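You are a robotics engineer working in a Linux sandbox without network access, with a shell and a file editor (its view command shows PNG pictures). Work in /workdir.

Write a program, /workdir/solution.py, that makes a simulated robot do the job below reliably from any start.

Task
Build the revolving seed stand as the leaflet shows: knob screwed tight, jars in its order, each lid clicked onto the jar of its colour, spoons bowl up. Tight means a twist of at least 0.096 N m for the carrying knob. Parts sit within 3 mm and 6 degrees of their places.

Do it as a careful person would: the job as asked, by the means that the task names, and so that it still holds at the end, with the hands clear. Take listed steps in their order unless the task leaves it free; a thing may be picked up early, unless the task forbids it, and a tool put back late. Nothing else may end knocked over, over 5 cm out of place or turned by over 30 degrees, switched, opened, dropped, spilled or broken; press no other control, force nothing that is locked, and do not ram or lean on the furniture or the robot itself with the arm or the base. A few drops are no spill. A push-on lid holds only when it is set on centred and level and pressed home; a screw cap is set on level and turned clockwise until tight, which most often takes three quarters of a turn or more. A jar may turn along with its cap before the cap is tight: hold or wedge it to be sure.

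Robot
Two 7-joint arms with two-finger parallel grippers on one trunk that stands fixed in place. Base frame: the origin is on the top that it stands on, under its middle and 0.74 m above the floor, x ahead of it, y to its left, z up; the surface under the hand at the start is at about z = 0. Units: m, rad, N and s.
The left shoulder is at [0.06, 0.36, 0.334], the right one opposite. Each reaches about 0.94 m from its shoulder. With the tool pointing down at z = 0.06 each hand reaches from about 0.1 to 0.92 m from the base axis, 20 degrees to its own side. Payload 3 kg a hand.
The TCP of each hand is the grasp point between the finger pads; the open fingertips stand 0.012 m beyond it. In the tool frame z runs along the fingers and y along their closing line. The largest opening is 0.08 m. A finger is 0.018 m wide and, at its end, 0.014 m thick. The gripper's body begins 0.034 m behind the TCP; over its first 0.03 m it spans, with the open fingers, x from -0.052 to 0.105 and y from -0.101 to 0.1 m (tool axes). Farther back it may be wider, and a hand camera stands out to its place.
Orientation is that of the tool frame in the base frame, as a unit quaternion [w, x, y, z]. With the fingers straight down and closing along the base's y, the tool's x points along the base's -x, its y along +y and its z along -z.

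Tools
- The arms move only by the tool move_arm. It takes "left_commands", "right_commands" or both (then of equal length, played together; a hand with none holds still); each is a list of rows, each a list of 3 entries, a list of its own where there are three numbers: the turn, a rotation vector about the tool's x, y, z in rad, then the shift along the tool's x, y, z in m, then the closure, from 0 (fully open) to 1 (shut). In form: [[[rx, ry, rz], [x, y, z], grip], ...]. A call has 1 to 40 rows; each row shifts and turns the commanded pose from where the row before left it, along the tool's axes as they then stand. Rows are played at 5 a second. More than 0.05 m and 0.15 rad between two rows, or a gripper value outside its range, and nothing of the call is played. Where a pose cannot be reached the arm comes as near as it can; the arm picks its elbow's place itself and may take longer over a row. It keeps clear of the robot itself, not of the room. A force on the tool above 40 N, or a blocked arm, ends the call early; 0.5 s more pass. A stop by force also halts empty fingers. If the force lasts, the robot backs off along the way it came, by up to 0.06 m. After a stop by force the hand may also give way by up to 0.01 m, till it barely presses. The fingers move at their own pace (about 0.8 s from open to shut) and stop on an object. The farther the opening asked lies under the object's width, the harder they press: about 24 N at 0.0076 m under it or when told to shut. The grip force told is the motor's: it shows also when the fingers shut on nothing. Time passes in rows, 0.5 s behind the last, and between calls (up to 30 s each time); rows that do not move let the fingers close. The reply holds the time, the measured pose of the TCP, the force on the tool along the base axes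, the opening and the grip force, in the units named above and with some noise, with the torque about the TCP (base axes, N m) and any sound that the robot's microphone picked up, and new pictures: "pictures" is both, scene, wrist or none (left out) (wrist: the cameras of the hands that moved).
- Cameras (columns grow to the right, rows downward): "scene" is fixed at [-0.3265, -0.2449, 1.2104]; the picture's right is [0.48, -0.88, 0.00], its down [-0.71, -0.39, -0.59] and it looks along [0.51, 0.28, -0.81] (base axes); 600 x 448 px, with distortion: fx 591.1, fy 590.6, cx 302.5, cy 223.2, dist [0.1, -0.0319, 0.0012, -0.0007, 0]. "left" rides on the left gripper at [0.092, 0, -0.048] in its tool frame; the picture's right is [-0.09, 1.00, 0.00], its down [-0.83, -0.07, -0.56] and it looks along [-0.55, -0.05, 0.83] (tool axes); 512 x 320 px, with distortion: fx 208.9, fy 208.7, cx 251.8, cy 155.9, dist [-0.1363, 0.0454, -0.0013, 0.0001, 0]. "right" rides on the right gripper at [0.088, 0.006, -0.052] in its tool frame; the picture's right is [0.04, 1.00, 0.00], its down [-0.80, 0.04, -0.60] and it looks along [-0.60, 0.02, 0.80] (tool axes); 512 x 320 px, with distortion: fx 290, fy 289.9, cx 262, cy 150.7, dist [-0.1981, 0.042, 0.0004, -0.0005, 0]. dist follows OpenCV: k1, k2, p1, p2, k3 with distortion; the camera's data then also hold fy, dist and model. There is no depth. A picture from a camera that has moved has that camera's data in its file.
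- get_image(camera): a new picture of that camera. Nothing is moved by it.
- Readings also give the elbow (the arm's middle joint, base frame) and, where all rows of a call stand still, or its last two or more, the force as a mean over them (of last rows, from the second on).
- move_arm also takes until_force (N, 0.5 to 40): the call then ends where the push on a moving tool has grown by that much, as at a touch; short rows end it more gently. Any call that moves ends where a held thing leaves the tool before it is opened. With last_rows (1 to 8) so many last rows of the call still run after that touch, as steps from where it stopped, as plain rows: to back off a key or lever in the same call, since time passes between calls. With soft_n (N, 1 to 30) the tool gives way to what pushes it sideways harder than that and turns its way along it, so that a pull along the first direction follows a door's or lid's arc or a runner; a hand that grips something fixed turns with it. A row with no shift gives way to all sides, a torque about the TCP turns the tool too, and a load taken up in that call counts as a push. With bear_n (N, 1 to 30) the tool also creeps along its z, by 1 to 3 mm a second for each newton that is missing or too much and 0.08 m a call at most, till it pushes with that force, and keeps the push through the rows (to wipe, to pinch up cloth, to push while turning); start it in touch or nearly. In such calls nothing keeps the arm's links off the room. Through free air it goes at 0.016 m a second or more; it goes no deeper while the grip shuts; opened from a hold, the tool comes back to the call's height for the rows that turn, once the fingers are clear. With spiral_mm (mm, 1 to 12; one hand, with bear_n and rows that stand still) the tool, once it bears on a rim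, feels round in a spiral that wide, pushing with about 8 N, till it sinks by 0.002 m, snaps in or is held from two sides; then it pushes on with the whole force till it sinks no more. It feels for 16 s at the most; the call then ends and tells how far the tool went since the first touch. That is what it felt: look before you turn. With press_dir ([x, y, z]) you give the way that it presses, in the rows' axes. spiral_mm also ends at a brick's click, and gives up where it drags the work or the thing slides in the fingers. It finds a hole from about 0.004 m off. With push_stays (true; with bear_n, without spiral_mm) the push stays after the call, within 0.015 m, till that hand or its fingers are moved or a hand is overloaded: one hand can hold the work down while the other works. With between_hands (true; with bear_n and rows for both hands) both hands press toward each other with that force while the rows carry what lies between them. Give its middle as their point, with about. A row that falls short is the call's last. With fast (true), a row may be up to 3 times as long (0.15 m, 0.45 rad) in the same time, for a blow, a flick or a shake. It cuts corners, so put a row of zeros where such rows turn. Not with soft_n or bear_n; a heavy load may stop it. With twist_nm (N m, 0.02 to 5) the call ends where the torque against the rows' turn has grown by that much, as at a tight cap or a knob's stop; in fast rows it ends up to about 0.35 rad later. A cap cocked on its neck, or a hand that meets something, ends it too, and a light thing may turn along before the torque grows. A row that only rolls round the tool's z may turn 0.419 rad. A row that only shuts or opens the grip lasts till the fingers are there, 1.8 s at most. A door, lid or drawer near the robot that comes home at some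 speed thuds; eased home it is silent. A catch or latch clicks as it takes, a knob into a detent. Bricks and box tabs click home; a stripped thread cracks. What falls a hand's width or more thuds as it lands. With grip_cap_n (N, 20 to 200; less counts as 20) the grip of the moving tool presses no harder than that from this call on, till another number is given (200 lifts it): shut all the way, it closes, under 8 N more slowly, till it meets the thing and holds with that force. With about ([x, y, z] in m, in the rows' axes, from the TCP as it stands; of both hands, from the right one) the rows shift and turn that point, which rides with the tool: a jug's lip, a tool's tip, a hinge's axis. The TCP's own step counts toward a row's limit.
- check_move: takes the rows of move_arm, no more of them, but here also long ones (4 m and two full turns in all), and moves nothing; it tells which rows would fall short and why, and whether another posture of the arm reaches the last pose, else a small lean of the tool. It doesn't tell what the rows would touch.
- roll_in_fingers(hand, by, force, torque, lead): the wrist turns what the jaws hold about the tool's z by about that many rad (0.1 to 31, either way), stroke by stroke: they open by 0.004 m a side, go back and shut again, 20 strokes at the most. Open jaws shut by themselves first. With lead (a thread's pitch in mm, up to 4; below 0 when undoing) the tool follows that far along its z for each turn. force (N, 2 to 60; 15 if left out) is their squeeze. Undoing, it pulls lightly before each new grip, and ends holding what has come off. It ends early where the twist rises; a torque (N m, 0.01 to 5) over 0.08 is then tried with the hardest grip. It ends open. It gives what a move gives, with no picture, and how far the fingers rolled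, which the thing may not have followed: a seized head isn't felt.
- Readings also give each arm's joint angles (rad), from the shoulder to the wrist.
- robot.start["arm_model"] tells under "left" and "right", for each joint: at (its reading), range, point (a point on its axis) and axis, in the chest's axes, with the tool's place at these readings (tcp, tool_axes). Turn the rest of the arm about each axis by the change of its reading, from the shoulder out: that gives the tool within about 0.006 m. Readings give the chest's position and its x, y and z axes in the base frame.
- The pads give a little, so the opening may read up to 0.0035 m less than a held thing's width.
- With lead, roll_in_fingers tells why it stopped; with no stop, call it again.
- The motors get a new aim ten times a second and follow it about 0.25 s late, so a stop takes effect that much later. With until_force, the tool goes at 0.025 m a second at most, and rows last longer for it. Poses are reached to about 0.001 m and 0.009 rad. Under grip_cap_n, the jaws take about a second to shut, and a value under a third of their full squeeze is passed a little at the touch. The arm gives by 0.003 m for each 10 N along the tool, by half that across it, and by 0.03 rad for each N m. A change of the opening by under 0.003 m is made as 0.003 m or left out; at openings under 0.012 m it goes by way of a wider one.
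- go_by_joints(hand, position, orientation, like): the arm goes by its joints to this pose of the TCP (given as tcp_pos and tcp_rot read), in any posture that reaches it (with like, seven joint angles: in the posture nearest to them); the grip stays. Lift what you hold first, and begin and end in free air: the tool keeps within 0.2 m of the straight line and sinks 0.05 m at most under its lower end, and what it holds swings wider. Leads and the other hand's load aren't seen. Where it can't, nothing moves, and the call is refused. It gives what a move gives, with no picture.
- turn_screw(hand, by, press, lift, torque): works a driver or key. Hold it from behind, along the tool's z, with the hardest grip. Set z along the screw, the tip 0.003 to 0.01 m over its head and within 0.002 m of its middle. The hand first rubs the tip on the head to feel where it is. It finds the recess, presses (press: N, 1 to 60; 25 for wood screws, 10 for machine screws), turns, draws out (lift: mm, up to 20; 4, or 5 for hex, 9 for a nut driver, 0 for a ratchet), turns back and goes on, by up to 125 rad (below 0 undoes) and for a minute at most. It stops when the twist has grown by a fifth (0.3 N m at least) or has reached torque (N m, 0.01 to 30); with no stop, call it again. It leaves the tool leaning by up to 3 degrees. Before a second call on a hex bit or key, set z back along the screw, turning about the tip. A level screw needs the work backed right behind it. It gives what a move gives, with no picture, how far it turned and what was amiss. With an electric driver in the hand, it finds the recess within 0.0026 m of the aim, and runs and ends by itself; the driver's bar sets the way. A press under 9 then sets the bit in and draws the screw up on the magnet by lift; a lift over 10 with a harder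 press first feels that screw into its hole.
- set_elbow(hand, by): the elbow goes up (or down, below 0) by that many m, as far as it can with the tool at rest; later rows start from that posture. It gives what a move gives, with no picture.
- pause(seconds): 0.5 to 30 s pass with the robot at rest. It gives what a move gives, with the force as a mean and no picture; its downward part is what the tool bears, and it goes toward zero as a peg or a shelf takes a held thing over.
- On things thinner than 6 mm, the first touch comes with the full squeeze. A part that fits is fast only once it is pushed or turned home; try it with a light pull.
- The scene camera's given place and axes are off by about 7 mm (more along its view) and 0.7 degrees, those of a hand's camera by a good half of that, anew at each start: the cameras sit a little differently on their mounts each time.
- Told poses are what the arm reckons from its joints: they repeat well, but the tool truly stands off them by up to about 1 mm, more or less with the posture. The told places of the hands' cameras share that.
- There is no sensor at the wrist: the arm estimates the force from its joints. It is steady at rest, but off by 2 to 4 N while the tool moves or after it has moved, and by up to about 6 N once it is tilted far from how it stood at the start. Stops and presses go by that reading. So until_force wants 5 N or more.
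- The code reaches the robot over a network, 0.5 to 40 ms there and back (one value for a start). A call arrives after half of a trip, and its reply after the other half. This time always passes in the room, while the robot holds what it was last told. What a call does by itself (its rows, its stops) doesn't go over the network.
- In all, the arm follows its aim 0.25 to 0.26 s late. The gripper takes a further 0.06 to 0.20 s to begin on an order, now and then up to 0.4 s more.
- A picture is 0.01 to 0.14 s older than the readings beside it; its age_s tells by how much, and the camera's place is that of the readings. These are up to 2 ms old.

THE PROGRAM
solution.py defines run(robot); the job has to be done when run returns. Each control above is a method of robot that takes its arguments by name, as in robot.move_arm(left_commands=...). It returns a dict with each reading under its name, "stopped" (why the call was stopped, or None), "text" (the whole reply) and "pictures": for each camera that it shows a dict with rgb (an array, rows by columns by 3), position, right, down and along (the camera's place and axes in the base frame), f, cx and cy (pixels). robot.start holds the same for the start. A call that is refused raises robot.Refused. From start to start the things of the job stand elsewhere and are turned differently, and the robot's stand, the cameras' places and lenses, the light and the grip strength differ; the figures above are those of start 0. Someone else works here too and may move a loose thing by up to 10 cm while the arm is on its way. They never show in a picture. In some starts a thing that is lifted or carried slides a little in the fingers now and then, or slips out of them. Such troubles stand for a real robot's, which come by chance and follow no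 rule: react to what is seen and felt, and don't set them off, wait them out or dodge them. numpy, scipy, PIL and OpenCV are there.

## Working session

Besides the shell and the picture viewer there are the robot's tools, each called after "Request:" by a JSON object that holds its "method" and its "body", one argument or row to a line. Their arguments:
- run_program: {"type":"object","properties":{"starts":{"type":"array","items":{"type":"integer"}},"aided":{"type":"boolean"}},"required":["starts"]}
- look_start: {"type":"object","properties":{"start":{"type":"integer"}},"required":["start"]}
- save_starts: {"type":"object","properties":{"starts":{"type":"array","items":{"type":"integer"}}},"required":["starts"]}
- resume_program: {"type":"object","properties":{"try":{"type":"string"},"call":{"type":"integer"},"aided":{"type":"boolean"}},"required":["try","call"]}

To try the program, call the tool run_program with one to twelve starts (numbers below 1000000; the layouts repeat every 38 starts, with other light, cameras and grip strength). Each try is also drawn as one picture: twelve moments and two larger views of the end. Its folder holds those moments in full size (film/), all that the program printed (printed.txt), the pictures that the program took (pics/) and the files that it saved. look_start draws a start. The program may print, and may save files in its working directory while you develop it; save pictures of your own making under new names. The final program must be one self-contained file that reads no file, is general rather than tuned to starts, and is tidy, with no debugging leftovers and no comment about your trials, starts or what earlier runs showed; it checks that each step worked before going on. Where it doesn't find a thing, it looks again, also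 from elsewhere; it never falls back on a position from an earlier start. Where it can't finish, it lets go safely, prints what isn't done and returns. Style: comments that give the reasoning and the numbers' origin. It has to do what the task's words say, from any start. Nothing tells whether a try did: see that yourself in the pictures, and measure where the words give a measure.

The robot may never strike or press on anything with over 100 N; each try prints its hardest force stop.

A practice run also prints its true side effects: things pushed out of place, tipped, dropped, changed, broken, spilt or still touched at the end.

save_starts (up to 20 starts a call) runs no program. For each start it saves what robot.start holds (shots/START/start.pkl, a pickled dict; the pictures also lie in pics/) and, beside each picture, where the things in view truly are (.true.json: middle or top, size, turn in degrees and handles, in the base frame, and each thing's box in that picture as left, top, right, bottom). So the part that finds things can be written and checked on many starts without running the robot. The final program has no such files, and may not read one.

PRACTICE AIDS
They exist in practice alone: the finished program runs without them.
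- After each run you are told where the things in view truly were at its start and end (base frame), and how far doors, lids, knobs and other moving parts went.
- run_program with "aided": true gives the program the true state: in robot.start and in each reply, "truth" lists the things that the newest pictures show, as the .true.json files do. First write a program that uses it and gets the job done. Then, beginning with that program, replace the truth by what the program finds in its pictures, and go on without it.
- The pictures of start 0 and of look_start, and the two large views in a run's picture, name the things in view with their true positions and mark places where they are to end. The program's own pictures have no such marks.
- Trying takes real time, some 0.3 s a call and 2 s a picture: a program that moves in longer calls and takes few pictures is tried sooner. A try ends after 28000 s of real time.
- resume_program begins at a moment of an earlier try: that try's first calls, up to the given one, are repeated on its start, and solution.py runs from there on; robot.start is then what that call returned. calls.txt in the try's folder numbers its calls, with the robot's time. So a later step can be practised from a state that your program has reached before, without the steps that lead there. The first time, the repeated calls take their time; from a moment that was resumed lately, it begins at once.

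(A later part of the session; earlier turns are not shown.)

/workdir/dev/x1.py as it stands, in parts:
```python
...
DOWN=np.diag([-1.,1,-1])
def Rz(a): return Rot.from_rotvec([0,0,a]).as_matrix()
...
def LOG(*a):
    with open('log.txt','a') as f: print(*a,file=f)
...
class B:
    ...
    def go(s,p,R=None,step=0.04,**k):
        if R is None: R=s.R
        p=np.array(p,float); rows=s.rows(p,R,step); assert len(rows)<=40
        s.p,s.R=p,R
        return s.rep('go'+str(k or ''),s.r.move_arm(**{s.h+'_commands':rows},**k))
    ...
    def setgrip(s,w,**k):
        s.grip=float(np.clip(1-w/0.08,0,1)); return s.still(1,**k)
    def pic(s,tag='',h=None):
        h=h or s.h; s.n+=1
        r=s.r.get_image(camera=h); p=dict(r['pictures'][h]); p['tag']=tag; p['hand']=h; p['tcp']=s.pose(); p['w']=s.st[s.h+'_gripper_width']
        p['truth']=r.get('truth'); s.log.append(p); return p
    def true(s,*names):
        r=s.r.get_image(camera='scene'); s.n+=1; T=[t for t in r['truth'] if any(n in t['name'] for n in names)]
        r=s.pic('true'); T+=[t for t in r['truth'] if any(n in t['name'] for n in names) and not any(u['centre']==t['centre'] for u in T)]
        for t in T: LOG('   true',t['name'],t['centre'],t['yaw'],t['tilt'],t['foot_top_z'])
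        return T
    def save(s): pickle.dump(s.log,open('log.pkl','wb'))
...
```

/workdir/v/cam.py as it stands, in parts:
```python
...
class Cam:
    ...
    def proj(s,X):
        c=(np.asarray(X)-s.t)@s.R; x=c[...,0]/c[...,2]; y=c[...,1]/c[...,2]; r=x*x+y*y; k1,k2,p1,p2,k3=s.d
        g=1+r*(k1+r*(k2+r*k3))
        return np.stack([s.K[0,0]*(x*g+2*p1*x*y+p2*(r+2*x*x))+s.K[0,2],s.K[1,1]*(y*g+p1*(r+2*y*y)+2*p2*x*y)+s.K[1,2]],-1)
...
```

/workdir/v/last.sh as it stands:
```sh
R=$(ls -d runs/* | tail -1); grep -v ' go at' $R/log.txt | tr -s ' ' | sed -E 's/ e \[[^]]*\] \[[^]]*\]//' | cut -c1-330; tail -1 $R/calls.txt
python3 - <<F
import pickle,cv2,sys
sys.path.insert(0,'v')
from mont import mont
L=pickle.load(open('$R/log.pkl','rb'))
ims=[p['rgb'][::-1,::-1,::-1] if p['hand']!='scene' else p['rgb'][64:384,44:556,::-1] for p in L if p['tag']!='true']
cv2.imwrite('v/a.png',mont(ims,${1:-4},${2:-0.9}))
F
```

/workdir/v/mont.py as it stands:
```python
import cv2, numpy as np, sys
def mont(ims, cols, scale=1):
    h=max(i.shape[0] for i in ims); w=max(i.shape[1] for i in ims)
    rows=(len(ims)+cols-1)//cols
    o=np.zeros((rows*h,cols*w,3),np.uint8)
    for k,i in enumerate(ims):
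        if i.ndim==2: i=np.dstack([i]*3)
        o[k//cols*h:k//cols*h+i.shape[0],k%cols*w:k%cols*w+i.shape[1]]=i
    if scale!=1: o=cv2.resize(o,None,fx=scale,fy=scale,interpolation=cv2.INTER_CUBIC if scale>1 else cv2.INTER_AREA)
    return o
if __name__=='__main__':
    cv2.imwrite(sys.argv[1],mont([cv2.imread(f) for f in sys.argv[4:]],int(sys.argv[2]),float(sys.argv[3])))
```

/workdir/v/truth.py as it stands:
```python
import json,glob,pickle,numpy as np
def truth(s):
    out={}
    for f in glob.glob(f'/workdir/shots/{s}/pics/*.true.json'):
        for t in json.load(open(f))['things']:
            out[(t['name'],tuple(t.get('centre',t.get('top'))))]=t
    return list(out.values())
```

```bash
cd /workdir && bash v/last.sh 4 0.75 >/dev/null; R=$(ls -d runs/* | tail -1); sed -E 's/ e \[[^]]*\] \[[^]]*\]//' $R/log.txt | tr -s ' ' | cut -c1-330 | tail -62; tail -1 $R/calls.txt
```

```text
[0.237, -0.291, 0.01] -1.3 left hand would fall short: row 2 (row 2: the arm would meet the robot's body; short by 0.11 m and 0.0 rad; no clear posture reaches the last pose from here; it does with the tool turned by [-0.14, 0.506, 0.0] rad about the base axes)
[0.12, -0.092, 0.05] -1.3 every row is in reach
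[0.12, -0.092, 0.05] 0.2 every row is in reach
[0.12, -0.092, 0.05] -2.9 every row is in reach
[0.145, 0.264, 0.01] -0.8 left hand would fall short: row 1, 2 (row 1: joint 4 at its end (1 is at the shoulder); short by 0.129 m and 0.017 rad; no clear posture reaches the last pose from here)
[0.248, 0.139, 0.05] -0.8 left hand would fall short: row 2 (row 2: joint 4 at its end (1 is at the shoulder); short by 0.018 m and 0.0 rad; another posture of the arm reaches the last pose)
[0.2, 0.45, 0.012] 0.5 left hand would fall short: row 1, 2 (row 1: joint 4 at its end (1 is at the shoulder); short by 0.203 m and 0.559 rad; no clear posture reaches the last pose from here; it does with the tool turned by [-0.506, 0.14, 0.0] rad about the base axes)
1 still at [449.1 16.1 170.2] t 514.9 F [-1.7, 1.0, 0.2] [-0.21, -0.32, -0.13] w 0.0655 0.0 
2 go at [ 299.9 -103.2 169.7] t 516.4 F [-0.7, 0.6, -0.2] [-0.14, -0.07, 0.0] w 0.0655 0.0 
3 go at [ 300.3 -102.9 169.2] t 518.5 F [-0.5, -2.1, 1.1] [0.14, -0.22, 0.02] w 0.0655 0.1 
4 go at [ 299.8 -102.3 49.4] t 520.3 F [-0.3, -0.5, 1.4] [-0.04, -0.06, 0.02] w 0.0655 0.0 
 fit [ 300.46 -103.67] 72 0.47
6 go at [ 301.4 -103.1 34.5] t 521.0 F [-1.0, 1.6, 2.3] [-0.32, -0.15, -0.08] w 0.0655 0.1 
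7 go{'until_force': 7} at [ 301. -103. 7.9] t 523.3 F [0.3, -0.2, 1.6] [-0.21, -0.05, 0.19] w 0.0655 0.1 
8 still at [ 300.7 -103.2 7.8] t 525.0 F [1.8, -0.8, 0.3] [-0.05, 0.1, 0.07] w 0.0462 34.9 
10 go at [ 300.7 -103.7 169.3] t 527.3 F [-1.3, -0.2, -0.6] [-0.03, -0.17, -0.09] w 0.0462 34.9 
11 go at [451.1 15.5 169.8] t 528.8 F [-0.7, -0.8, 0.5] [-0.03, -0.15, -0.01] w 0.0462 34.6 
12 go{'until_force': 7} at [450.3 15.4 106.1] t 531.9 F [-0.7, 0.5, -0.5] [-0.11, -0.14, 0.03] w 0.0462 34.5 
14 go at [450.4 15.5 106.3] t 532.6 F [-0.7, 0.5, -0.5] [-0.1, -0.15, 0.04] w 0.0462 34.5 
 true green seed jar [0.45, 0.015, 0.055] 138.0 2 [0.023, 0.087]
 true yellow jar lid [0.449, 0.016, 0.099] -84.0 0 [0.093, 0.105]
17 go{'until_force': 6} at [451.4 14.9 93. ] t 536.5 F [-1.5, -0.1, 0.3] [-0.06, -0.36, 0.0] w 0.0462 34.6 stopped in row 17 (left hand): the force on the tool changed by as much as was asked; the commanded pose now lies on the row's line, as far along as the tool go
 true green seed jar [0.449, 0.016, 0.055] 138.0 2 [0.023, 0.087]
 true yellow jar lid [0.45, 0.015, 0.086] -84.0 0 [0.079, 0.092]
20 go at [451. 15.6 92.9] t 537.3 F [-2.3, -0.3, 1.3] [-0.06, -0.43, -0.02] w 0.0462 34.8 
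21 go at [451.5 15.2 92.5] t 538.0 F [-2.7, 0.0, 4.7] [-0.03, -0.38, 0.0] w 0.0462 35.4 
22 go at [451.6 15. 92.2] t 538.7 F [-0.8, 0.0, 6.0] [-0.07, -0.26, 0.01] w 0.0462 34.9 
23 go at [452. 14.7 91.9] t 539.4 F [-1.2, 1.2, 10.2] [-0.15, -0.23, -0.01] w 0.0462 34.9 
24 go at [451.8 14.4 91.7] t 540.1 F [-2.4, 1.6, 12.0] [-0.12, -0.26, -0.02] w 0.0462 34.9 
25 go at [451.6 14.3 90.5] t 540.9 F [-2.3, 1.0, 15.5] [-0.14, -0.07, 0.04] w 0.0462 35.3 heard: snap
26 go at [451.7 14.2 90.4] t 541.6 F [-1.9, 1.2, 17.1] [-0.14, -0.07, 0.05] w 0.0462 35.0 
27 go at [451.9 14. 90.3] t 542.3 F [-3.0, 2.2, 19.6] [-0.14, -0.09, 0.06] w 0.0462 35.2 
28 go at [452.4 13.7 89.9] t 543.0 F [-3.8, 3.2, 24.6] [-0.17, -0.08, 0.08] w 0.0462 35.2 
29 go at [452.7 13.6 89.6] t 543.7 F [-5.4, 3.9, 27.0] [-0.16, -0.18, 0.08] w 0.0462 34.5 
30 go at [453. 13.6 88.8] t 544.4 F [-6.3, 4.0, 28.4] [-0.17, -0.17, 0.07] w 0.0462 35.2 
 true green seed jar [0.45, 0.016, 0.054] 138.0 4 [0.021, 0.086]
 true yellow jar lid [0.452, 0.014, 0.083] -84.0 4 [0.074, 0.091]
33 go at [453.1 13.6 88.8] t 545.2 F [-6.0, 4.0, 28.3] [-0.18, -0.16, 0.08] w 0.0462 35.2 
34 still at [452.6 13.6 90.3] t 547.4 F [0.3, -0.3, -1.0] [-0.1, -0.18, 0.02] w 0.0562 0.0 
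35 go at [452.2 15.3 157.3] t 549.7 F [-1.9, -0.6, 0.1] [-0.03, -0.21, -0.18] w 0.0562 0.0 
 true green seed jar [0.45, 0.016, 0.055] 138.0 2 [0.023, 0.087]
 true yellow jar lid [0.451, 0.015, 0.084] -84.0 2 [0.077, 0.091]
39 go at [440.1 48.9 169.8] t 552.5 F [-1.5, -0.6, -0.7] [-0.01, -0.28, 0.02] w 0.0562 0.1 
41 still at [440.1 48.8 169.8] t 553.6 F [-1.7, -0.9, -1.1] [0.01, -0.31, 0.0] w 0.0303 0.1 
42 go at [ 379.8 -100.8 169.7] t 557.9 F [-0.9, 0.0, -0.4] [-0.04, 0.0, 0.02] w 0.0303 0.0 
43 go at [ 379.4 -100.8 129.4] t 558.8 F [0.4, 0.3, -0.5] [-0.16, -0.01, 0.15] w 0.0303 0.1 
45 go at [ 379.5 -100.3 129.9] t 562.0 F [1.2, -0.3, 0.0] [-0.12, 0.05, 0.03] w 0.0303 0.0 
 true seed spoon [0.379, -0.101, 0.054] -100.0 2 [0.003, 0.105]
 true seed spoon [0.371, -0.15, 0.054] -100.0 2 [0.003, 0.105]
 true seed spoon [0.362, -0.199, 0.054] -100.0 2 [0.003, 0.105]
 true spoon block [0.369, -0.149, 0.011] -100.0 0 [-0.005, 0.027]
49 still at [ 379.5 -100.3 129.9] t 562.7 F [1.2, -0.2, -0.1] [-0.13, 0.05, 0.03] w 0.0303 0.0 
388 562.7 s move_arm
```

View /workdir/v/a.png

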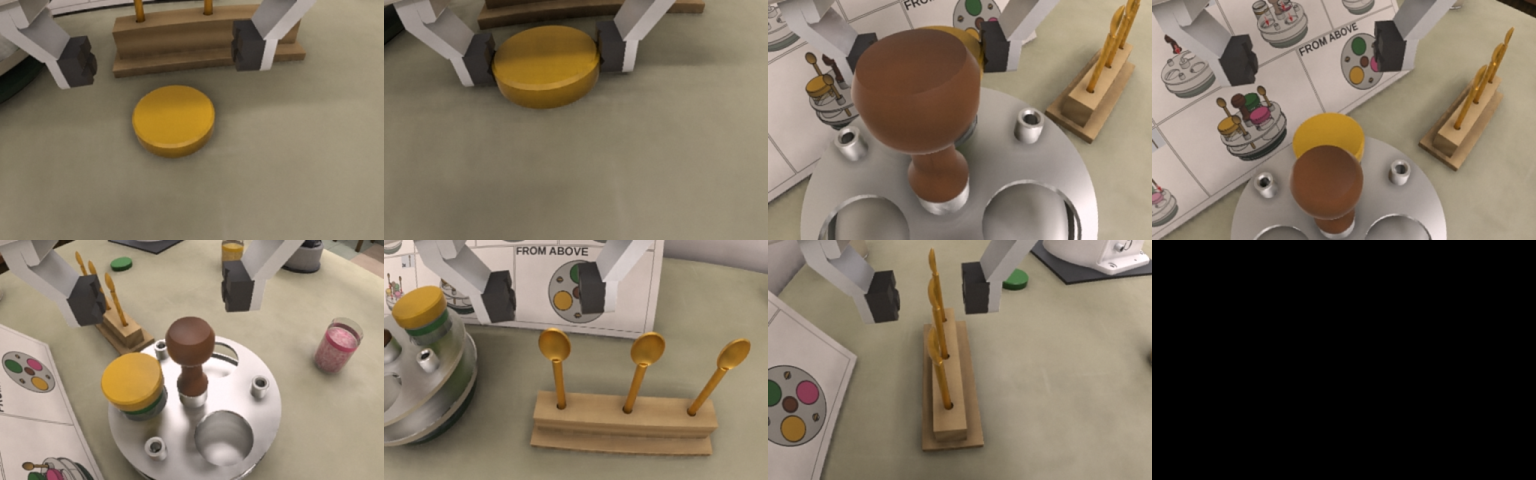

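```bash
cd /workdir; cat > v/sp.py <<'F'
import sys; sys.path.insert(0,'/workdir/v')
from cam import *; from mont import mont
CAL=np.load('/workdir/v/cal15.npy')
L=pickle.load(open('/workdir/runs/020_start15/log.pkl','rb')); L=[p for p in L if p['tag']=='spoon']
c=Cam(L[0],CAL); c2=Cam(L[1],CAL); out=[]
for cam,o,d in ((c,[.380,-.102],np.radians(-100)),(c,[.372,-.151],np.radians(-100)),(c2,[.380,-.102],np.radians(170)),(c2,[.372,-.151],np.radians(170))):
    xs=np.arange(-.02,.02,.000125); zs=np.arange(.115,.015,-.000125); X,Z=np.meshgrid(xs,zs)
    uv=cam.proj(np.dstack([o[0]+X*np.cos(d),o[1]+X*np.sin(d),Z])).astype(np.float32); im=cv2.remap(cam.rgb[...,::-1].copy(),uv[...,0],uv[...,1],cv2.INTER_CUBIC)
    im[::80]=im[::80]//4*3; im[:,::80]=im[:,::80]//4*3; out.append(im)
cv2.imwrite('/workdir/v/a.png',np.hstack(out))
from truth import truth
for s in range(40): print(s,[(t['yaw'],t['tilt']) for t in truth(s) if 'spoon' in t['name']],end='; ')
F
python3 v/sp.py
```

```text
0 [(-47.0, 2), (-47.0, 2), (-47.0, 2)]; 1 [(-93.0, 2), (-93.0, 2), (-74.0, 2)]; 2 [(-127.0, 2), (-127.0, 2), (-127.0, 2)]; 3 [(-61.0, 4), (-88.0, 2), (-89.0, 2), (-100.0, 0)]; 4 [(-79.0, 2), (-79.0, 2), (-72.0, 5)]; 5 [(-58.0, 5), (-80.0, 2), (-80.0, 2)]; 6 [(-79.0, 2), (-79.0, 2), (-97.0, 2)]; 7 [(-107.0, 2), (-107.0, 2), (-107.0, 2)]; 8 [(-101.0, 2), (-120.0, 2), (-101.0, 2)]; 9 [(-92.0, 2), (-49.0, 5), (-92.0, 2)]; 10 [(-104.0, 2), (-104.0, 2), (-113.0, 0)]; 11 [(-89.0, 2), (-89.0, 2), (-89.0, 2)]; 12 [(-99.0, 2), (-142.0, 4), (-99.0, 2)]; 13 [(-71.0, 2), (-71.0, 2), (-71.0, 2)]; 14 [(-81.0, 2), (-81.0, 2), (-81.0, 2), (-81.0, 0)]; 15 [(-100.0, 2), (-100.0, 2), (-100.0, 2)]; 16 [(-35.0, 4), (-70.0, 2), (-70.0, 2)]; 17 [(-99.0, 2), (-95.0, 2), (-122.0, 4)]; 18 [(-89.0, 2), (-90.0, 4), (-89.0, 2)]; 19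 [(-85.0, 2), (-85.0, 2), (-82.0, 2)]; 20 [(-62.0, 2), (-33.0, 5), (-62.0, 2), (-62.0, 0)]; 21 [(-155.0, 3), (-110.0, 2), (-110.0, 2)]; 22 [(-74.0, 2), (-74.0, 2), (-56.0, 3), (-74.0, 0)]; 23 [(-107.0, 2), (-63.0, 5), (-117.0, 0)]; 24 [(-128.0, 2), (-128.0, 2), (-128.0, 2)]; 25 [(-125.0, 2), (-125.0, 2), (-85.0, 3)]; 26 [(-130.0, 4), (-99.0, 2), (-99.0, 2)]; 27 [(-98.0, 2), (-95.0, 2), (-73.0, 4)]; 28 [(-131.0, 2), (-137.0, 2), (-121.0, 5)]; 29 [(-88.0, 2), (-116.0, 4), (-88.0, 2)]; 30 [(-92.0, 2), (-92.0, 2), (-92.0, 2), (-92.0, 0)]; 31 [(-80.0, 2), (-80.0, 2), (-80.0, 2)]; 32 [(-117.0, 2), (-145.0, 4), (-117.0, 2)]; 33 [(-90.0, 2), (-90.0, 2), (-123.0, 3)]; 34 [(-97.0, 2), (-99.0, 2), (-99.0, 2)]; 35 [(-103.0, 2), (-103.0, 2), (-103.0, 2)]; 36 [(-107.0, 2), (-107.0, 2), (-107.0, 2), (-107.0, 0)]; 37 [(-103.0, 2), (-96.0, 2), (-103.0, 2)]; 38 [(-47.0, 2), (-47.0, 2), (-47.0, 2)]; 39 [(-93.0, 2), (-93.0, 2), (-74.0, 2)]; 
```

View /workdir/v/a.png

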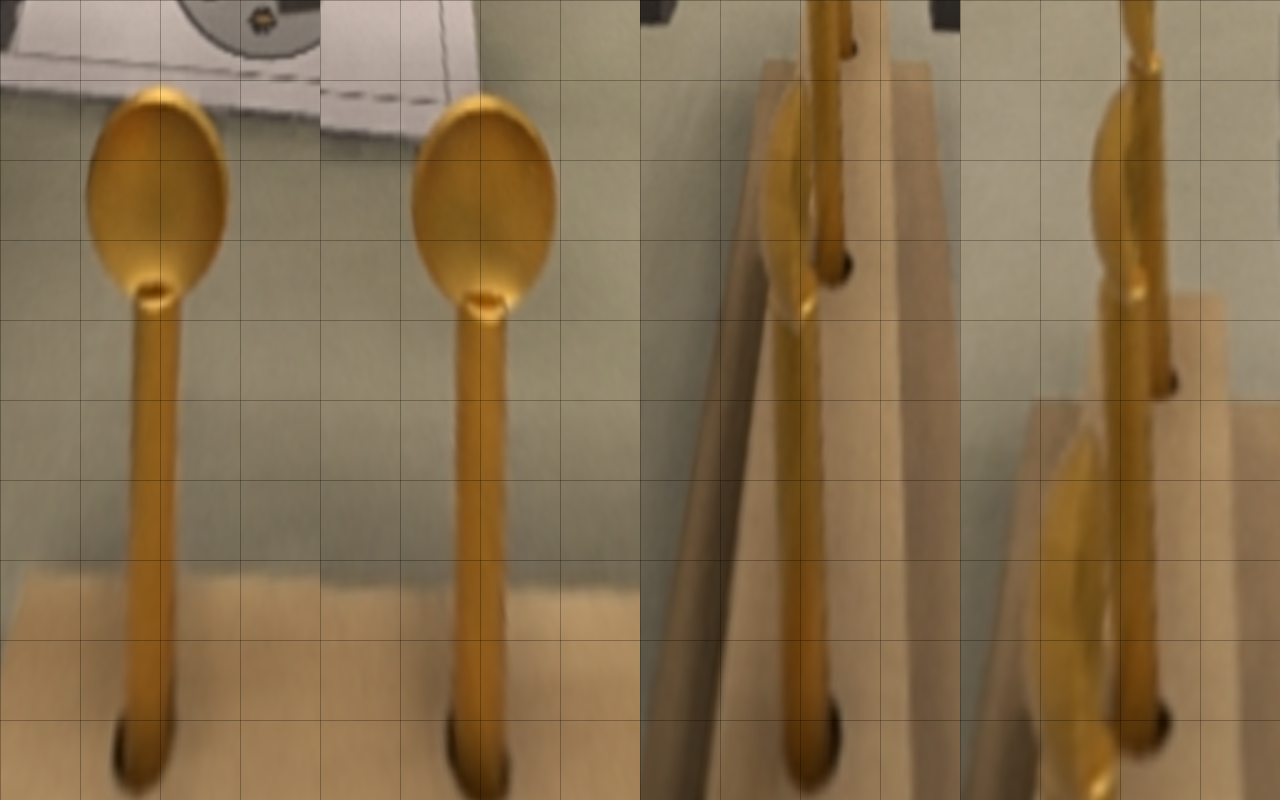

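```bash
cd /workdir && cat dev/x1.py > solution.py && cat >> solution.py <<'F'
def run(robot):
  b=B(robot)
  try:
    S=np.array([.42291,.04871]); A0=-0.8809+np.pi/3
    for k,(c,z,dy,ry) in enumerate((([.3822,-.1020],.091,0,-np.pi/2),([.3725,-.1513],.073,0,0),([.3650,-.2005],.091,.5,np.pi/2))):
        A=A0-k*2.0944; H=S+.056*np.array([np.cos(A),np.sin(A)]); RH=Rz(A+ry)@DOWN
        R=Rz(np.radians(-100)+dy)@DOWN; b.setgrip(.03); b.go([c[0],c[1],.2],R); b.go([c[0],c[1],.125],step=.02); b.go([c[0],c[1],z],step=.003,until_force=6); b.pic('at'); b.setgrip(0); b.pic('held')
        st=b.go([c[0],c[1],z+.035],step=.003,until_force=8); b.go([c[0],c[1],.26],step=.02); b.pic('held'); b.true('seed spoon')
        b.go([H[0],H[1],.26],RH); b.go([H[0],H[1],z+.074],step=.01); b.pic('over'); b.true('seed spoon'); LOG('H',H)
        st=b.go([H[0],H[1],z+.018],step=.0015,until_force=5); b.true('seed spoon'); b.setgrip(.016); b.go([H[0],H[1],.2],step=.01); b.true('seed spoon','plate')
    b.pic('end')
  finally: b.save()
F
```

```text
(no output)
```

Request:
{"method": "resume_program", "body": {
  "try": "020_start15",
  "call": 388,
  "aided": true
}}

```text
start 15: the program ran to its end; ended at 636 s after 73 calls; force stops 0; side effects: none; picture: runs/021_start15/film.png
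truly, at the start (base frame, m): iron stand foot middle [0.424, 0.045, 0.04], turned -124.0 degrees; thrust bearing middle [0.251, 0.024, 0.0], turned 23.0 degrees; turning dish middle [0.362, 0.294, 0.004], turned -107.0 degrees; spacer sleeve middle [0.295, 0.024, 0.002], turned -169.0 degrees; jar plate middle [0.544, 0.406, 0.005], turned 166.0 degrees; green seed jar middle [0.208, -0.033, 0.026], turned 116.0 degrees; yellow seed jar middle [0.12, -0.092, 0.026], turned -107.0 degrees; pink seed jar middle [0.248, 0.139, 0.026], turned 109.0 degrees; seed spoon middle [0.379, -0.101, 0.054], turned -100.0 degrees; seed spoon middle [0.371, -0.15, 0.054], turned -100.0 degrees; seed spoon middle [0.362, -0.199, 0.054], turned -100.0 degrees; carrying knob middle [0.474, 0.166, 0.009], turned -109.0 degrees; green jar lid middle [0.237, -0.291, 0.001], turned 54.0 degrees; yellow jar lid middle [0.3, -0.103, 0.001], turned -45.0 degrees; pink jar lid middle [0.145, 0.264, 0.001], turned -43.0 degrees; steel canister lid middle [0.506, -0.496, 0.095], turned -160.0 degrees
truly, at the end (base frame, m): iron stand foot middle [0.422, 0.049, 0.04], turned -153.0 degrees; turning dish middle [0.422, 0.05, 0.03], turned -163.0 degrees; jar plate middle [0.422, 0.049, 0.064], turned 99.0 degrees; green seed jar middle [0.449, 0.016, 0.055], turned 137.0 degrees; yellow seed jar middle [0.12, -0.092, 0.026], turned -107.0 degrees; pink seed jar middle [0.248, 0.139, 0.026], turned 109.0 degrees; seed spoon middle [0.448, -0.071, -0.002], turned -7.0 degrees; seed spoon middle [0.403, -0.001, 0.075], turned -112.0 degrees; seed spoon middle [0.387, 0.091, 0.077], turned -145.0 degrees; carrying knob middle [0.422, 0.049, 0.104], turned 180.0 degrees; green jar lid middle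 [0.237, -0.291, 0.001], turned 54.0 degrees; yellow jar lid middle [0.449, 0.015, 0.084], turned -85.0 degrees; pink jar lid middle [0.145, 0.264, 0.001], turned -43.0 degrees; leaflet middle [0.61, -0.024, 0.127], turned -105.0 degrees; steel canister lid middle [0.506, -0.496, 0.095], turned -160.0 degrees; spoon block middle [0.374, -0.147, 0.011], turned -99.0 degrees
```

```bash
cd /workdir && bash v/last.sh 4 0.75 >/dev/null; R=$(ls -d runs/* | tail -1); sed -E 's/ e \[[^]]*\] \[[^]]*\]//' $R/log.txt | tr -s ' ' | grep -v '0.054] -100' | cut -c1-140 | tail -92; tail -1 $R/calls.txt
```

```text
1 still at [ 379.4 -100.5 129.9] t 563.5 F [1.1, -0.3, 0.0] [-0.12, 0.04, 0.04] w 0.0303 0.0 
2 go at [ 382.2 -102.6 199.3] t 564.4 F [-2.1, -0.8, -0.3] [0.07, -0.2, -0.1] w 0.0303 0.0 
3 go at [ 382.2 -102.1 124.3] t 565.7 F [-2.0, -0.5, 2.5] [-0.09, -0.26, 0.12] w 0.0303 0.1 
4 go{'until_force': 6} at [ 382.4 -102.1 91.1] t 568.6 F [-2.2, -1.3, 0.8] [0.03, -0.39, 0.07] w 0.0303 0.1 
6 still at [ 382.5 -102.1 91.3] t 569.7 F [-1.6, -1.2, 1.5] [-0.01, -0.37, 0.08] w 0.0052 34.6 
8 go{'until_force': 8} at [ 381.8 -102.3 125.9] t 572.7 F [-0.9, -2.2, -1.5] [0.08, -0.03, -0.2] w 0.0052 35.5 
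9 go at [ 383.1 -103. 259.5] t 574.6 F [-1.0, 0.7, 2.3] [-0.22, -0.15, -0.12] w 0.0052 35.2 
 true seed spoon [0.384, -0.102, 0.221] -100.0 3 [0.17, 0.273]
 true seed spoon [0.375, -0.15, 0.054] -101.0 1 [0.003, 0.105]
 true seed spoon [0.366, -0.199, 0.054] -101.0 2 [0.003, 0.105]
13 go at [479.2 57. 259.4] t 576.3 F [-0.2, -1.6, 0.4] [0.09, -0.03, -0.03] w 0.0052 34.9 
14 go at [478.7 56.8 164.1] t 578.9 F [-0.3, 0.0, 1.3] [-0.06, -0.13, 0.07] w 0.0052 35.3 
 true seed spoon [0.479, 0.059, 0.126] -81.0 3 [0.075, 0.178]
 true seed spoon [0.375, -0.15, 0.054] -101.0 1 [0.003, 0.105]
 true seed spoon [0.366, -0.199, 0.054] -101.0 2 [0.003, 0.105]
H [0.48 0.06]
18 go{'until_force': 5} at [479.1 56.5 158.5] t 580.7 F [-0.9, -0.9, 2.1] [0.09, -0.18, 0.03] w 0.0052 34.6 stopped in row 6 (left hand): to
 true seed spoon [0.48, 0.058, 0.121] -81.0 3 [0.069, 0.172]
 true seed spoon [0.375, -0.15, 0.054] -101.0 1 [0.003, 0.105]
 true seed spoon [0.366, -0.199, 0.054] -101.0 2 [0.003, 0.105]
21 still at [478.8 57.4 158.4] t 581.7 F [-1.6, 0.0, 1.7] [-0.02, -0.26, -0.04] w 0.0159 0.1 
22 go at [477.9 58.9 199.5] t 583.2 F [-1.0, -1.4, -1.5] [0.06, -0.29, -0.14] w 0.0159 0.1 heard: thud
 true jar plate [0.422, 0.049, 0.064] 100.0 2 [0.052, 0.077]
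 true seed spoon [0.448, -0.071, -0.002] -7.0 90 [-0.006, 0.001]
 true seed spoon [0.375, -0.15, 0.054] -101.0 1 [0.003, 0.105]
 true seed spoon [0.366, -0.199, 0.054] -101.0 2 [0.003, 0.105]
25 still at [477.9 58.9 199.5] t 584.2 F [-1.0, -1.3, -1.4] [0.04, -0.28, -0.14] w 0.03 0.1 
26 go at [ 371.2 -150.8 199.7] t 585.9 F [-0.3, 0.2, 0.8] [-0.12, -0.09, 0.0] w 0.03 0.1 
27 go at [ 372.6 -150.6 124.4] t 587.2 F [-0.9, 0.2, 1.5] [-0.15, -0.26, 0.0] w 0.03 0.0 
28 go{'until_force': 6} at [ 372.7 -151. 73.1] t 591.3 F [-0.7, -2.3, -0.2] [0.09, -0.2, 0.03] w 0.03 0.0 
30 still at [ 372.7 -151. 73.2] t 592.5 F [-0.6, -2.1, -0.1] [0.07, -0.21, 0.04] w 0.0052 35.0 
32 go{'until_force': 8} at [ 373.1 -151. 107.5] t 595.4 F [0.2, -0.7, -0.1] [-0.06, -0.12, -0.11] w 0.0059 34.8 
33 go at [ 372.4 -149.8 259.7] t 597.5 F [-0.8, -0.7, -1.1] [-0.09, -0.28, 0.03] w 0.0059 34.2 
 true seed spoon [0.448, -0.071, -0.002] -7.0 90 [-0.006, 0.001]
 true seed spoon [0.372, -0.149, 0.24] -101.0 1 [0.189, 0.291]
 true seed spoon [0.365, -0.198, 0.054] -99.0 4 [0.002, 0.105]
37 go at [403.2 -1.4 260. ] t 598.9 F [-0.2, -1.5, 0.6] [0.1, -0.13, -0.07] w 0.0059 34.9 
38 go at [402.9 -3.1 146.6] t 601.8 F [-0.3, -1.5, 2.1] [0.03, -0.16, 0.07] w 0.0059 34.8 
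 true seed spoon [0.448, -0.071, -0.002] -7.0 90 [-0.006, 0.001]
 true seed spoon [0.403, -0.002, 0.127] -112.0 1 [0.075, 0.178]
 true seed spoon [0.365, -0.198, 0.054] -99.0 4 [0.002, 0.105]
H [ 0.4 -0. ]
42 go{'until_force': 5} at [403.7 -3.4 94.3] t 610.0 F [0.0, -0.3, 2.3] [0.0, -0.07, 0.0] w 0.0059 34.7 stopped in row 38 (left hand): the f
 true seed spoon [0.448, -0.071, -0.002] -7.0 90 [-0.006, 0.001]
 true seed spoon [0.403, -0.002, 0.075] -112.0 1 [0.024, 0.126]
 true seed spoon [0.365, -0.198, 0.054] -99.0 4 [0.002, 0.105]
45 still at [403.2 -3.2 94.3] t 611.0 F [0.1, 0.4, 0.9] [-0.11, -0.08, -0.03] w 0.0159 0.1 
46 go at [402.2 -3.5 200.2] t 613.7 F [-2.4, 1.0, -1.1] [-0.19, -0.3, -0.15] w 0.0159 0.1 
 true jar plate [0.422, 0.049, 0.064] 100.0 2 [0.052, 0.077]
 true seed spoon [0.448, -0.071, -0.002] -7.0 90 [-0.006, 0.001]
 true seed spoon [0.403, -0.002, 0.075] -112.0 1 [0.024, 0.126]
 true seed spoon [0.365, -0.198, 0.054] -99.0 4 [0.002, 0.105]
49 still at [402.2 -3.5 200.1] t 614.7 F [-2.4, 1.0, -1.2] [-0.18, -0.31, -0.15] w 0.03 0.1 
50 go at [ 363.5 -200.4 199.6] t 616.4 F [-1.7, 2.1, -0.4] [-0.28, -0.14, 0.01] w 0.03 0.1 
51 go at [ 363.5 -200.9 124.2] t 617.7 F [-1.9, 0.2, 0.5] [-0.16, -0.36, 0.11] w 0.03 0.1 
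52 go{'until_force': 6} at [ 364.2 -200.2 90.8] t 620.6 F [0.5, -0.6, 0.4] [-0.06, -0.02, 0.14] w 0.03 0.0 
54 still at [ 364.3 -200.2 90.9] t 621.8 F [0.4, -1.1, 0.4] [-0.05, -0.1, 0.11] w 0.0052 34.6 
56 go{'until_force': 8} at [ 364.2 -200.5 125.8] t 624.7 F [-2.3, 0.3, 1.2] [-0.11, -0.35, -0.09] w 0.0052 34.7 
57 go at [ 363.9 -200.1 259. ] t 626.6 F [-2.1, -1.5, -1.8] [0.12, -0.29, -0.07] w 0.0052 35.2 
 true seed spoon [0.448, -0.071, -0.002] -7.0 90 [-0.006, 0.001]
 true seed spoon [0.403, -0.002, 0.075] -112.0 1 [0.024, 0.126]
 true seed spoon [0.365, -0.199, 0.222] -72.0 4 [0.17, 0.273]
61 go at [386.2 91.7 259.3] t 629.0 F [-1.0, -1.4, 0.8] [0.01, -0.27, -0.06] w 0.0052 34.9 
62 go at [385.7 91.8 164.5] t 631.5 F [-0.7, -0.7, -0.6] [-0.05, -0.11, 0.13] w 0.0052 35.2 
 true seed spoon [0.448, -0.071, -0.002] -7.0 90 [-0.006, 0.001]
 true seed spoon [0.403, -0.002, 0.075] -112.0 1 [0.024, 0.126]
 true seed spoon [0.387, 0.091, 0.127] -141.0 4 [0.076, 0.178]
H [0.39 0.09]
66 go{'until_force': 5} at [386. 92.4 156.6] t 633.7 F [-2.8, 0.1, 1.1] [0.08, -0.24, 0.01] w 0.0052 34.2 stopped in row 8 (left hand): touc
 true seed spoon [0.448, -0.071, -0.002] -7.0 90 [-0.006, 0.001]
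 true seed spoon [0.402, -0.002, 0.075] -112.0 1 [0.024, 0.126]
 true seed spoon [0.387, 0.092, 0.119] -141.0 4 [0.068, 0.171]
69 still at [386.2 91.4 156.8] t 634.6 F [-1.4, -1.2, -0.4] [0.08, -0.15, -0.06] w 0.0159 0.0 
70 go at [387. 91.5 200.3] t 636.1 F [0.5, -0.1, 0.4] [-0.09, -0.1, -0.13] w 0.0159 0.0 
 true jar plate [0.422, 0.049, 0.064] 99.0 1 [0.052, 0.076]
 true seed spoon [0.448, -0.071, -0.002] -7.0 90 [-0.006, 0.001]
 true seed spoon [0.403, -0.001, 0.075] -112.0 0 [0.024, 0.126]
 true seed spoon [0.387, 0.091, 0.077] -145.0 4 [0.026, 0.129]
461 636.2 s get_image
```

View /workdir/v/a.png

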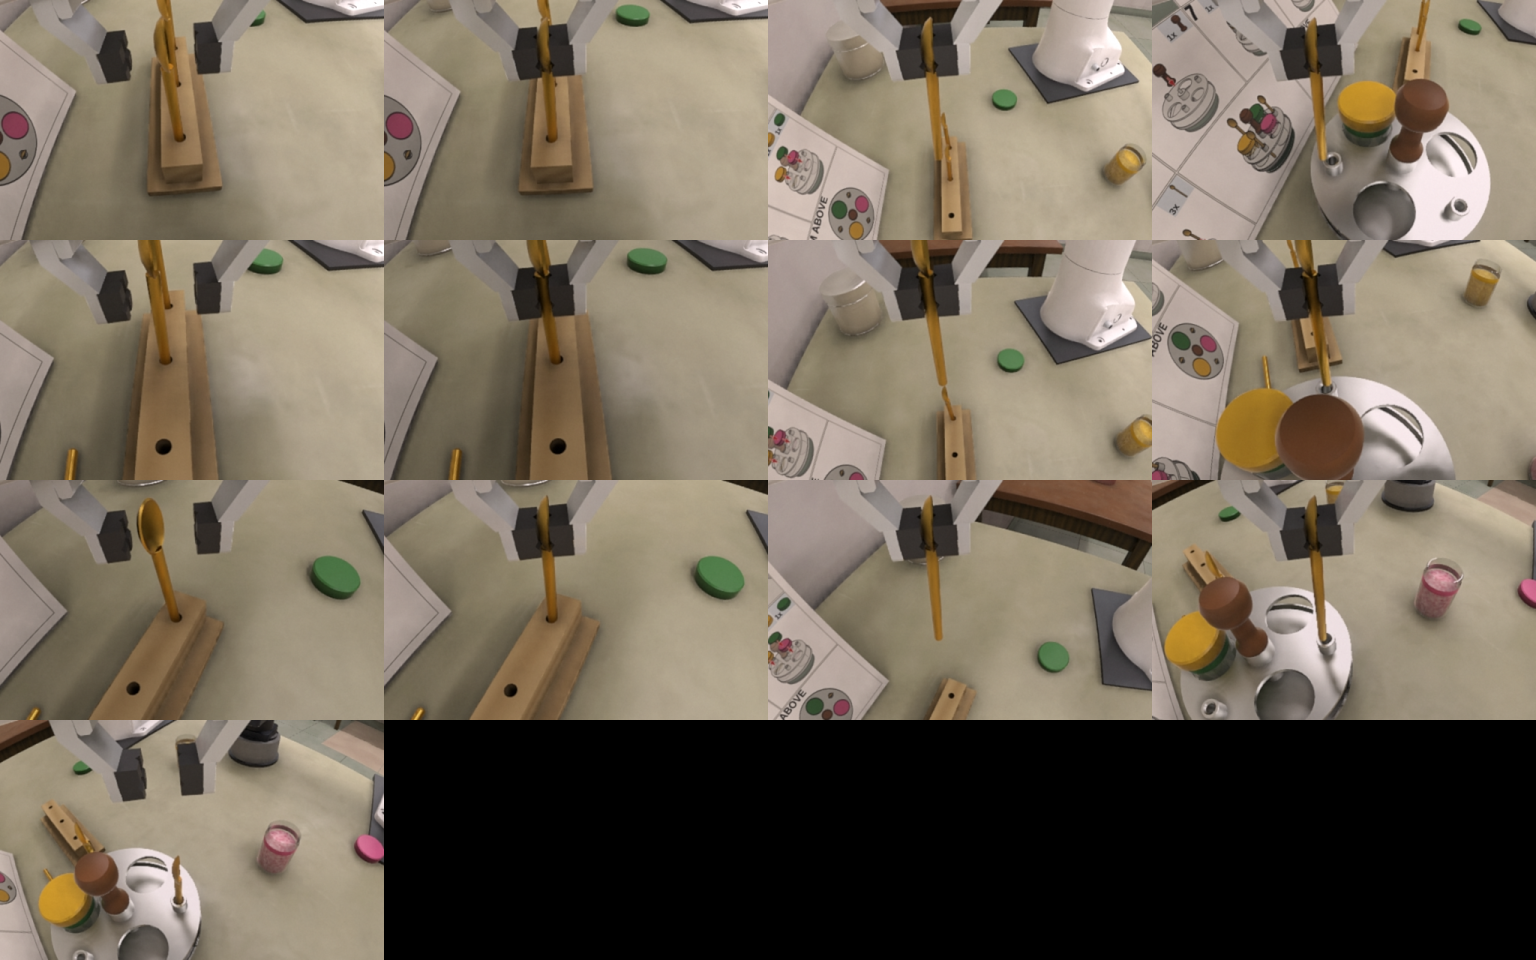

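```bash
cd /workdir
cat > v/lay.py <<'F'
import sys; sys.path.insert(0,'/workdir/v')
from truth import truth
import cv2,numpy as np,pickle
im=np.full((900,1400,3),255,np.uint8)
P=lambda x,y:(int(750-y*900),int(750-x*900))
col={'foot':((0,90,0),62),'bearing':((200,0,0),19),'dish':((150,150,150),73),'sleeve':((0,0,0),10),'plate':((200,200,100),72),'seed jar':((200,0,200),21),'spoon':((0,180,230),5),'knob':((0,0,200),15),'jar lid':((0,200,0),23),'canister':((80,80,80),53)}
for s in range(38):
    for t in truth(s):
        for k,(c,r) in col.items():
            if k in t['name']:
                cv2.circle(im,P(*t['centre'][:2]),7 if r>50 else 4,c,-1)
                if k in('foot','dish'): cv2.putText(im,str(s),P(t['centre'][0],t['centre'][1]-.008),0,.4,c)
    st=pickle.load(open(f'/workdir/shots/{s}/start.pkl','rb'))
    for h in('left','right'): cv2.drawMarker(im,P(*st[h+'_tcp_pos'][:2]),(255,120,0),0,8)
    print(s,st['left_tcp_pos'][2],st['right_tcp_pos'][2],len(truth(s)),end='; ')
for y in(.36,-.36):
    for r in(.08,.31,.76): cv2.circle(im,P(.06,y),int(r*900),(0,0,0),1)
for x in np.arange(-.1,.81,.1): cv2.line(im,P(x,.8),P(x,-.7),(220,220,220)); cv2.putText(im,'%.1f'%x,P(x,.82),0,.5,(0,0,0))
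for y in np.arange(-.7,.81,.1): cv2.line(im,P(-.1,y),P(.8,y),(220,220,220)); cv2.putText(im,'%.1f'%y,P(-.13,y),0,.5,(0,0,0))
cv2.imwrite('/workdir/v/a.png',im)
F
python3 v/lay.py; python3 v/mont.py v/b.png 8 0.33 $(for s in $(seq 0 39); do echo shots/$s/pics/*scene.png; done)
```

```text
0 0.371 0.3641 16; 1 0.3378 0.2883 16; 2 0.2987 0.3447 16; 3 0.3757 0.3042 16; 4 0.2661 0.2745 16; 5 0.2718 0.3698 16; 6 0.3692 0.3289 16; 7 0.331 0.2669 16; 8 0.2675 0.2677 16; 9 0.2808 0.3659 16; 10 0.314 0.2776 16; 11 0.3136 0.3378 16; 12 0.2863 0.2693 16; 13 0.3216 0.2972 16; 14 0.3343 0.3151 15; 15 0.3316 0.3022 16; 16 0.3176 0.3681 16; 17 0.3649 0.3609 16; 18 0.3389 0.3366 16; 19 0.3417 0.3623 16; 20 0.3202 0.3613 16; 21 0.2734 0.2797 16; 22 0.3053 0.3201 16; 23 0.3426 0.3441 16; 24 0.3754 0.3215 16; 25 0.3311 0.3133 16; 26 0.329 0.3498 16; 27 0.3515 0.3452 16; 28 0.3178 0.3545 16; 29 0.3405 0.3407 16; 30 0.3287 0.3039 16; 31 0.355 0.2842 16; 32 0.3238 0.3651 16; 33 0.3117 0.3458 16; 34 0.2707 0.3578 16; 35 0.3582 0.3373 16; 36 0.3069 0.2883 16; 37 0.2826 0.3437 16; 
```

View /workdir/v/a.png

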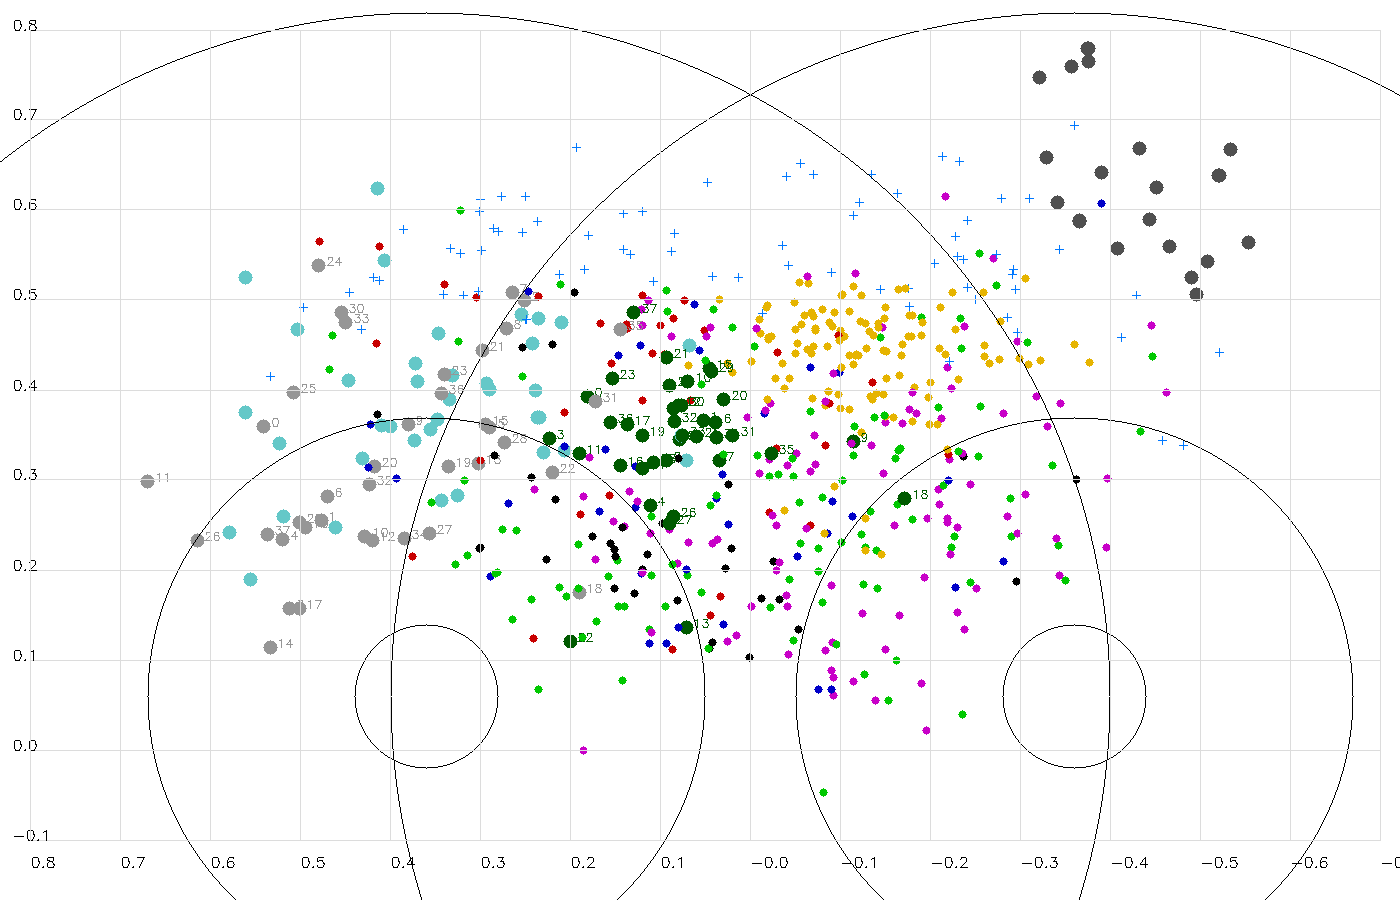

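View /workdir/v/b.png

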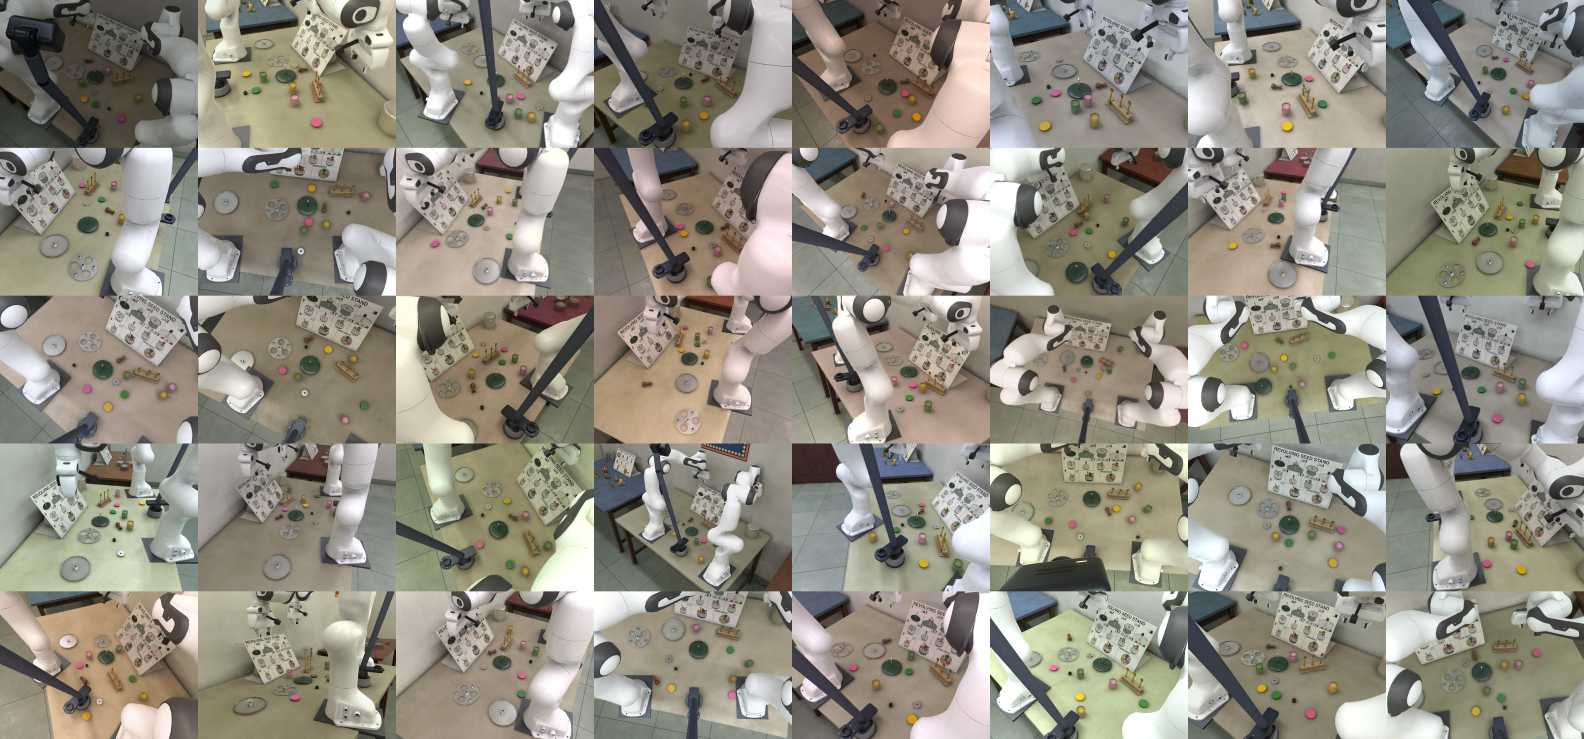

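```bash
cd /workdir && cat > v/mast.py <<'F'
import sys; sys.path.insert(0,'/workdir/v')
from cam import *; from mont import mont
xs=np.arange(-.15,.15,.003); zs=np.arange(0,.66,.003); X,Y,Z=np.meshgrid(xs,xs,zs,indexing='ij'); P=np.stack([X,Y,Z],-1).reshape(-1,3)
acc=np.zeros(len(P)); n=np.zeros(len(P))
for s in range(40):
    st=pickle.load(open(f'/workdir/shots/{s}/start.pkl','rb')); c=Cam(st['pictures']['scene']); g=c.rgb.mean(2); m=g<.72*np.median(g)
    uv=c.proj(P).round().astype(int); ok=(uv[:,0]>=0)&(uv[:,0]<g.shape[1])&(uv[:,1]>=0)&(uv[:,1]<g.shape[0]); acc[ok]+=m[uv[ok,1],uv[ok,0]]; n+=ok
V=(acc/np.maximum(n,8)).reshape(X.shape)
def show(a):
    a=cv2.resize((np.clip(a*2-.8,0,1)*255).astype(np.uint8),None,fx=3,fy=3,interpolation=0); a[::50]=128; a[:,::50]=128; return a[::-1]
cv2.imwrite('/workdir/v/a.png',mont([show(V.max(1).T),show(V.max(0).T),np.vstack([show(V[:,:,5]),show(V[:,:,25])]),np.vstack([show(V[:,:,40]),show(V[:,:,90])])],4))
m=st['arm_model']
for h in m: print(h,m[h] if isinstance(m[h],str) else {k:np.round(v,3).tolist() for k,v in m[h].items()})
print({k:v for k,v in st['pictures']['left'].items() if k!='rgb'})
F
python3 v/mast.py
```

```text
Traceback (most recent call last):
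  File "/workdir/v/mast.py", line 13, in <module>
    for h in m: print(h,m[h] if isinstance(m[h],str) else {k:np.round(v,3).tolist() for k,v in m[h].items()})
                                                             ~~~~~~~~^^^^^
numpy._core._exceptions._UFuncOutputCastingError: Cannot cast ufunc 'multiply' output from dtype('float64') to dtype('bool') with casting rule 'same_kind'
```

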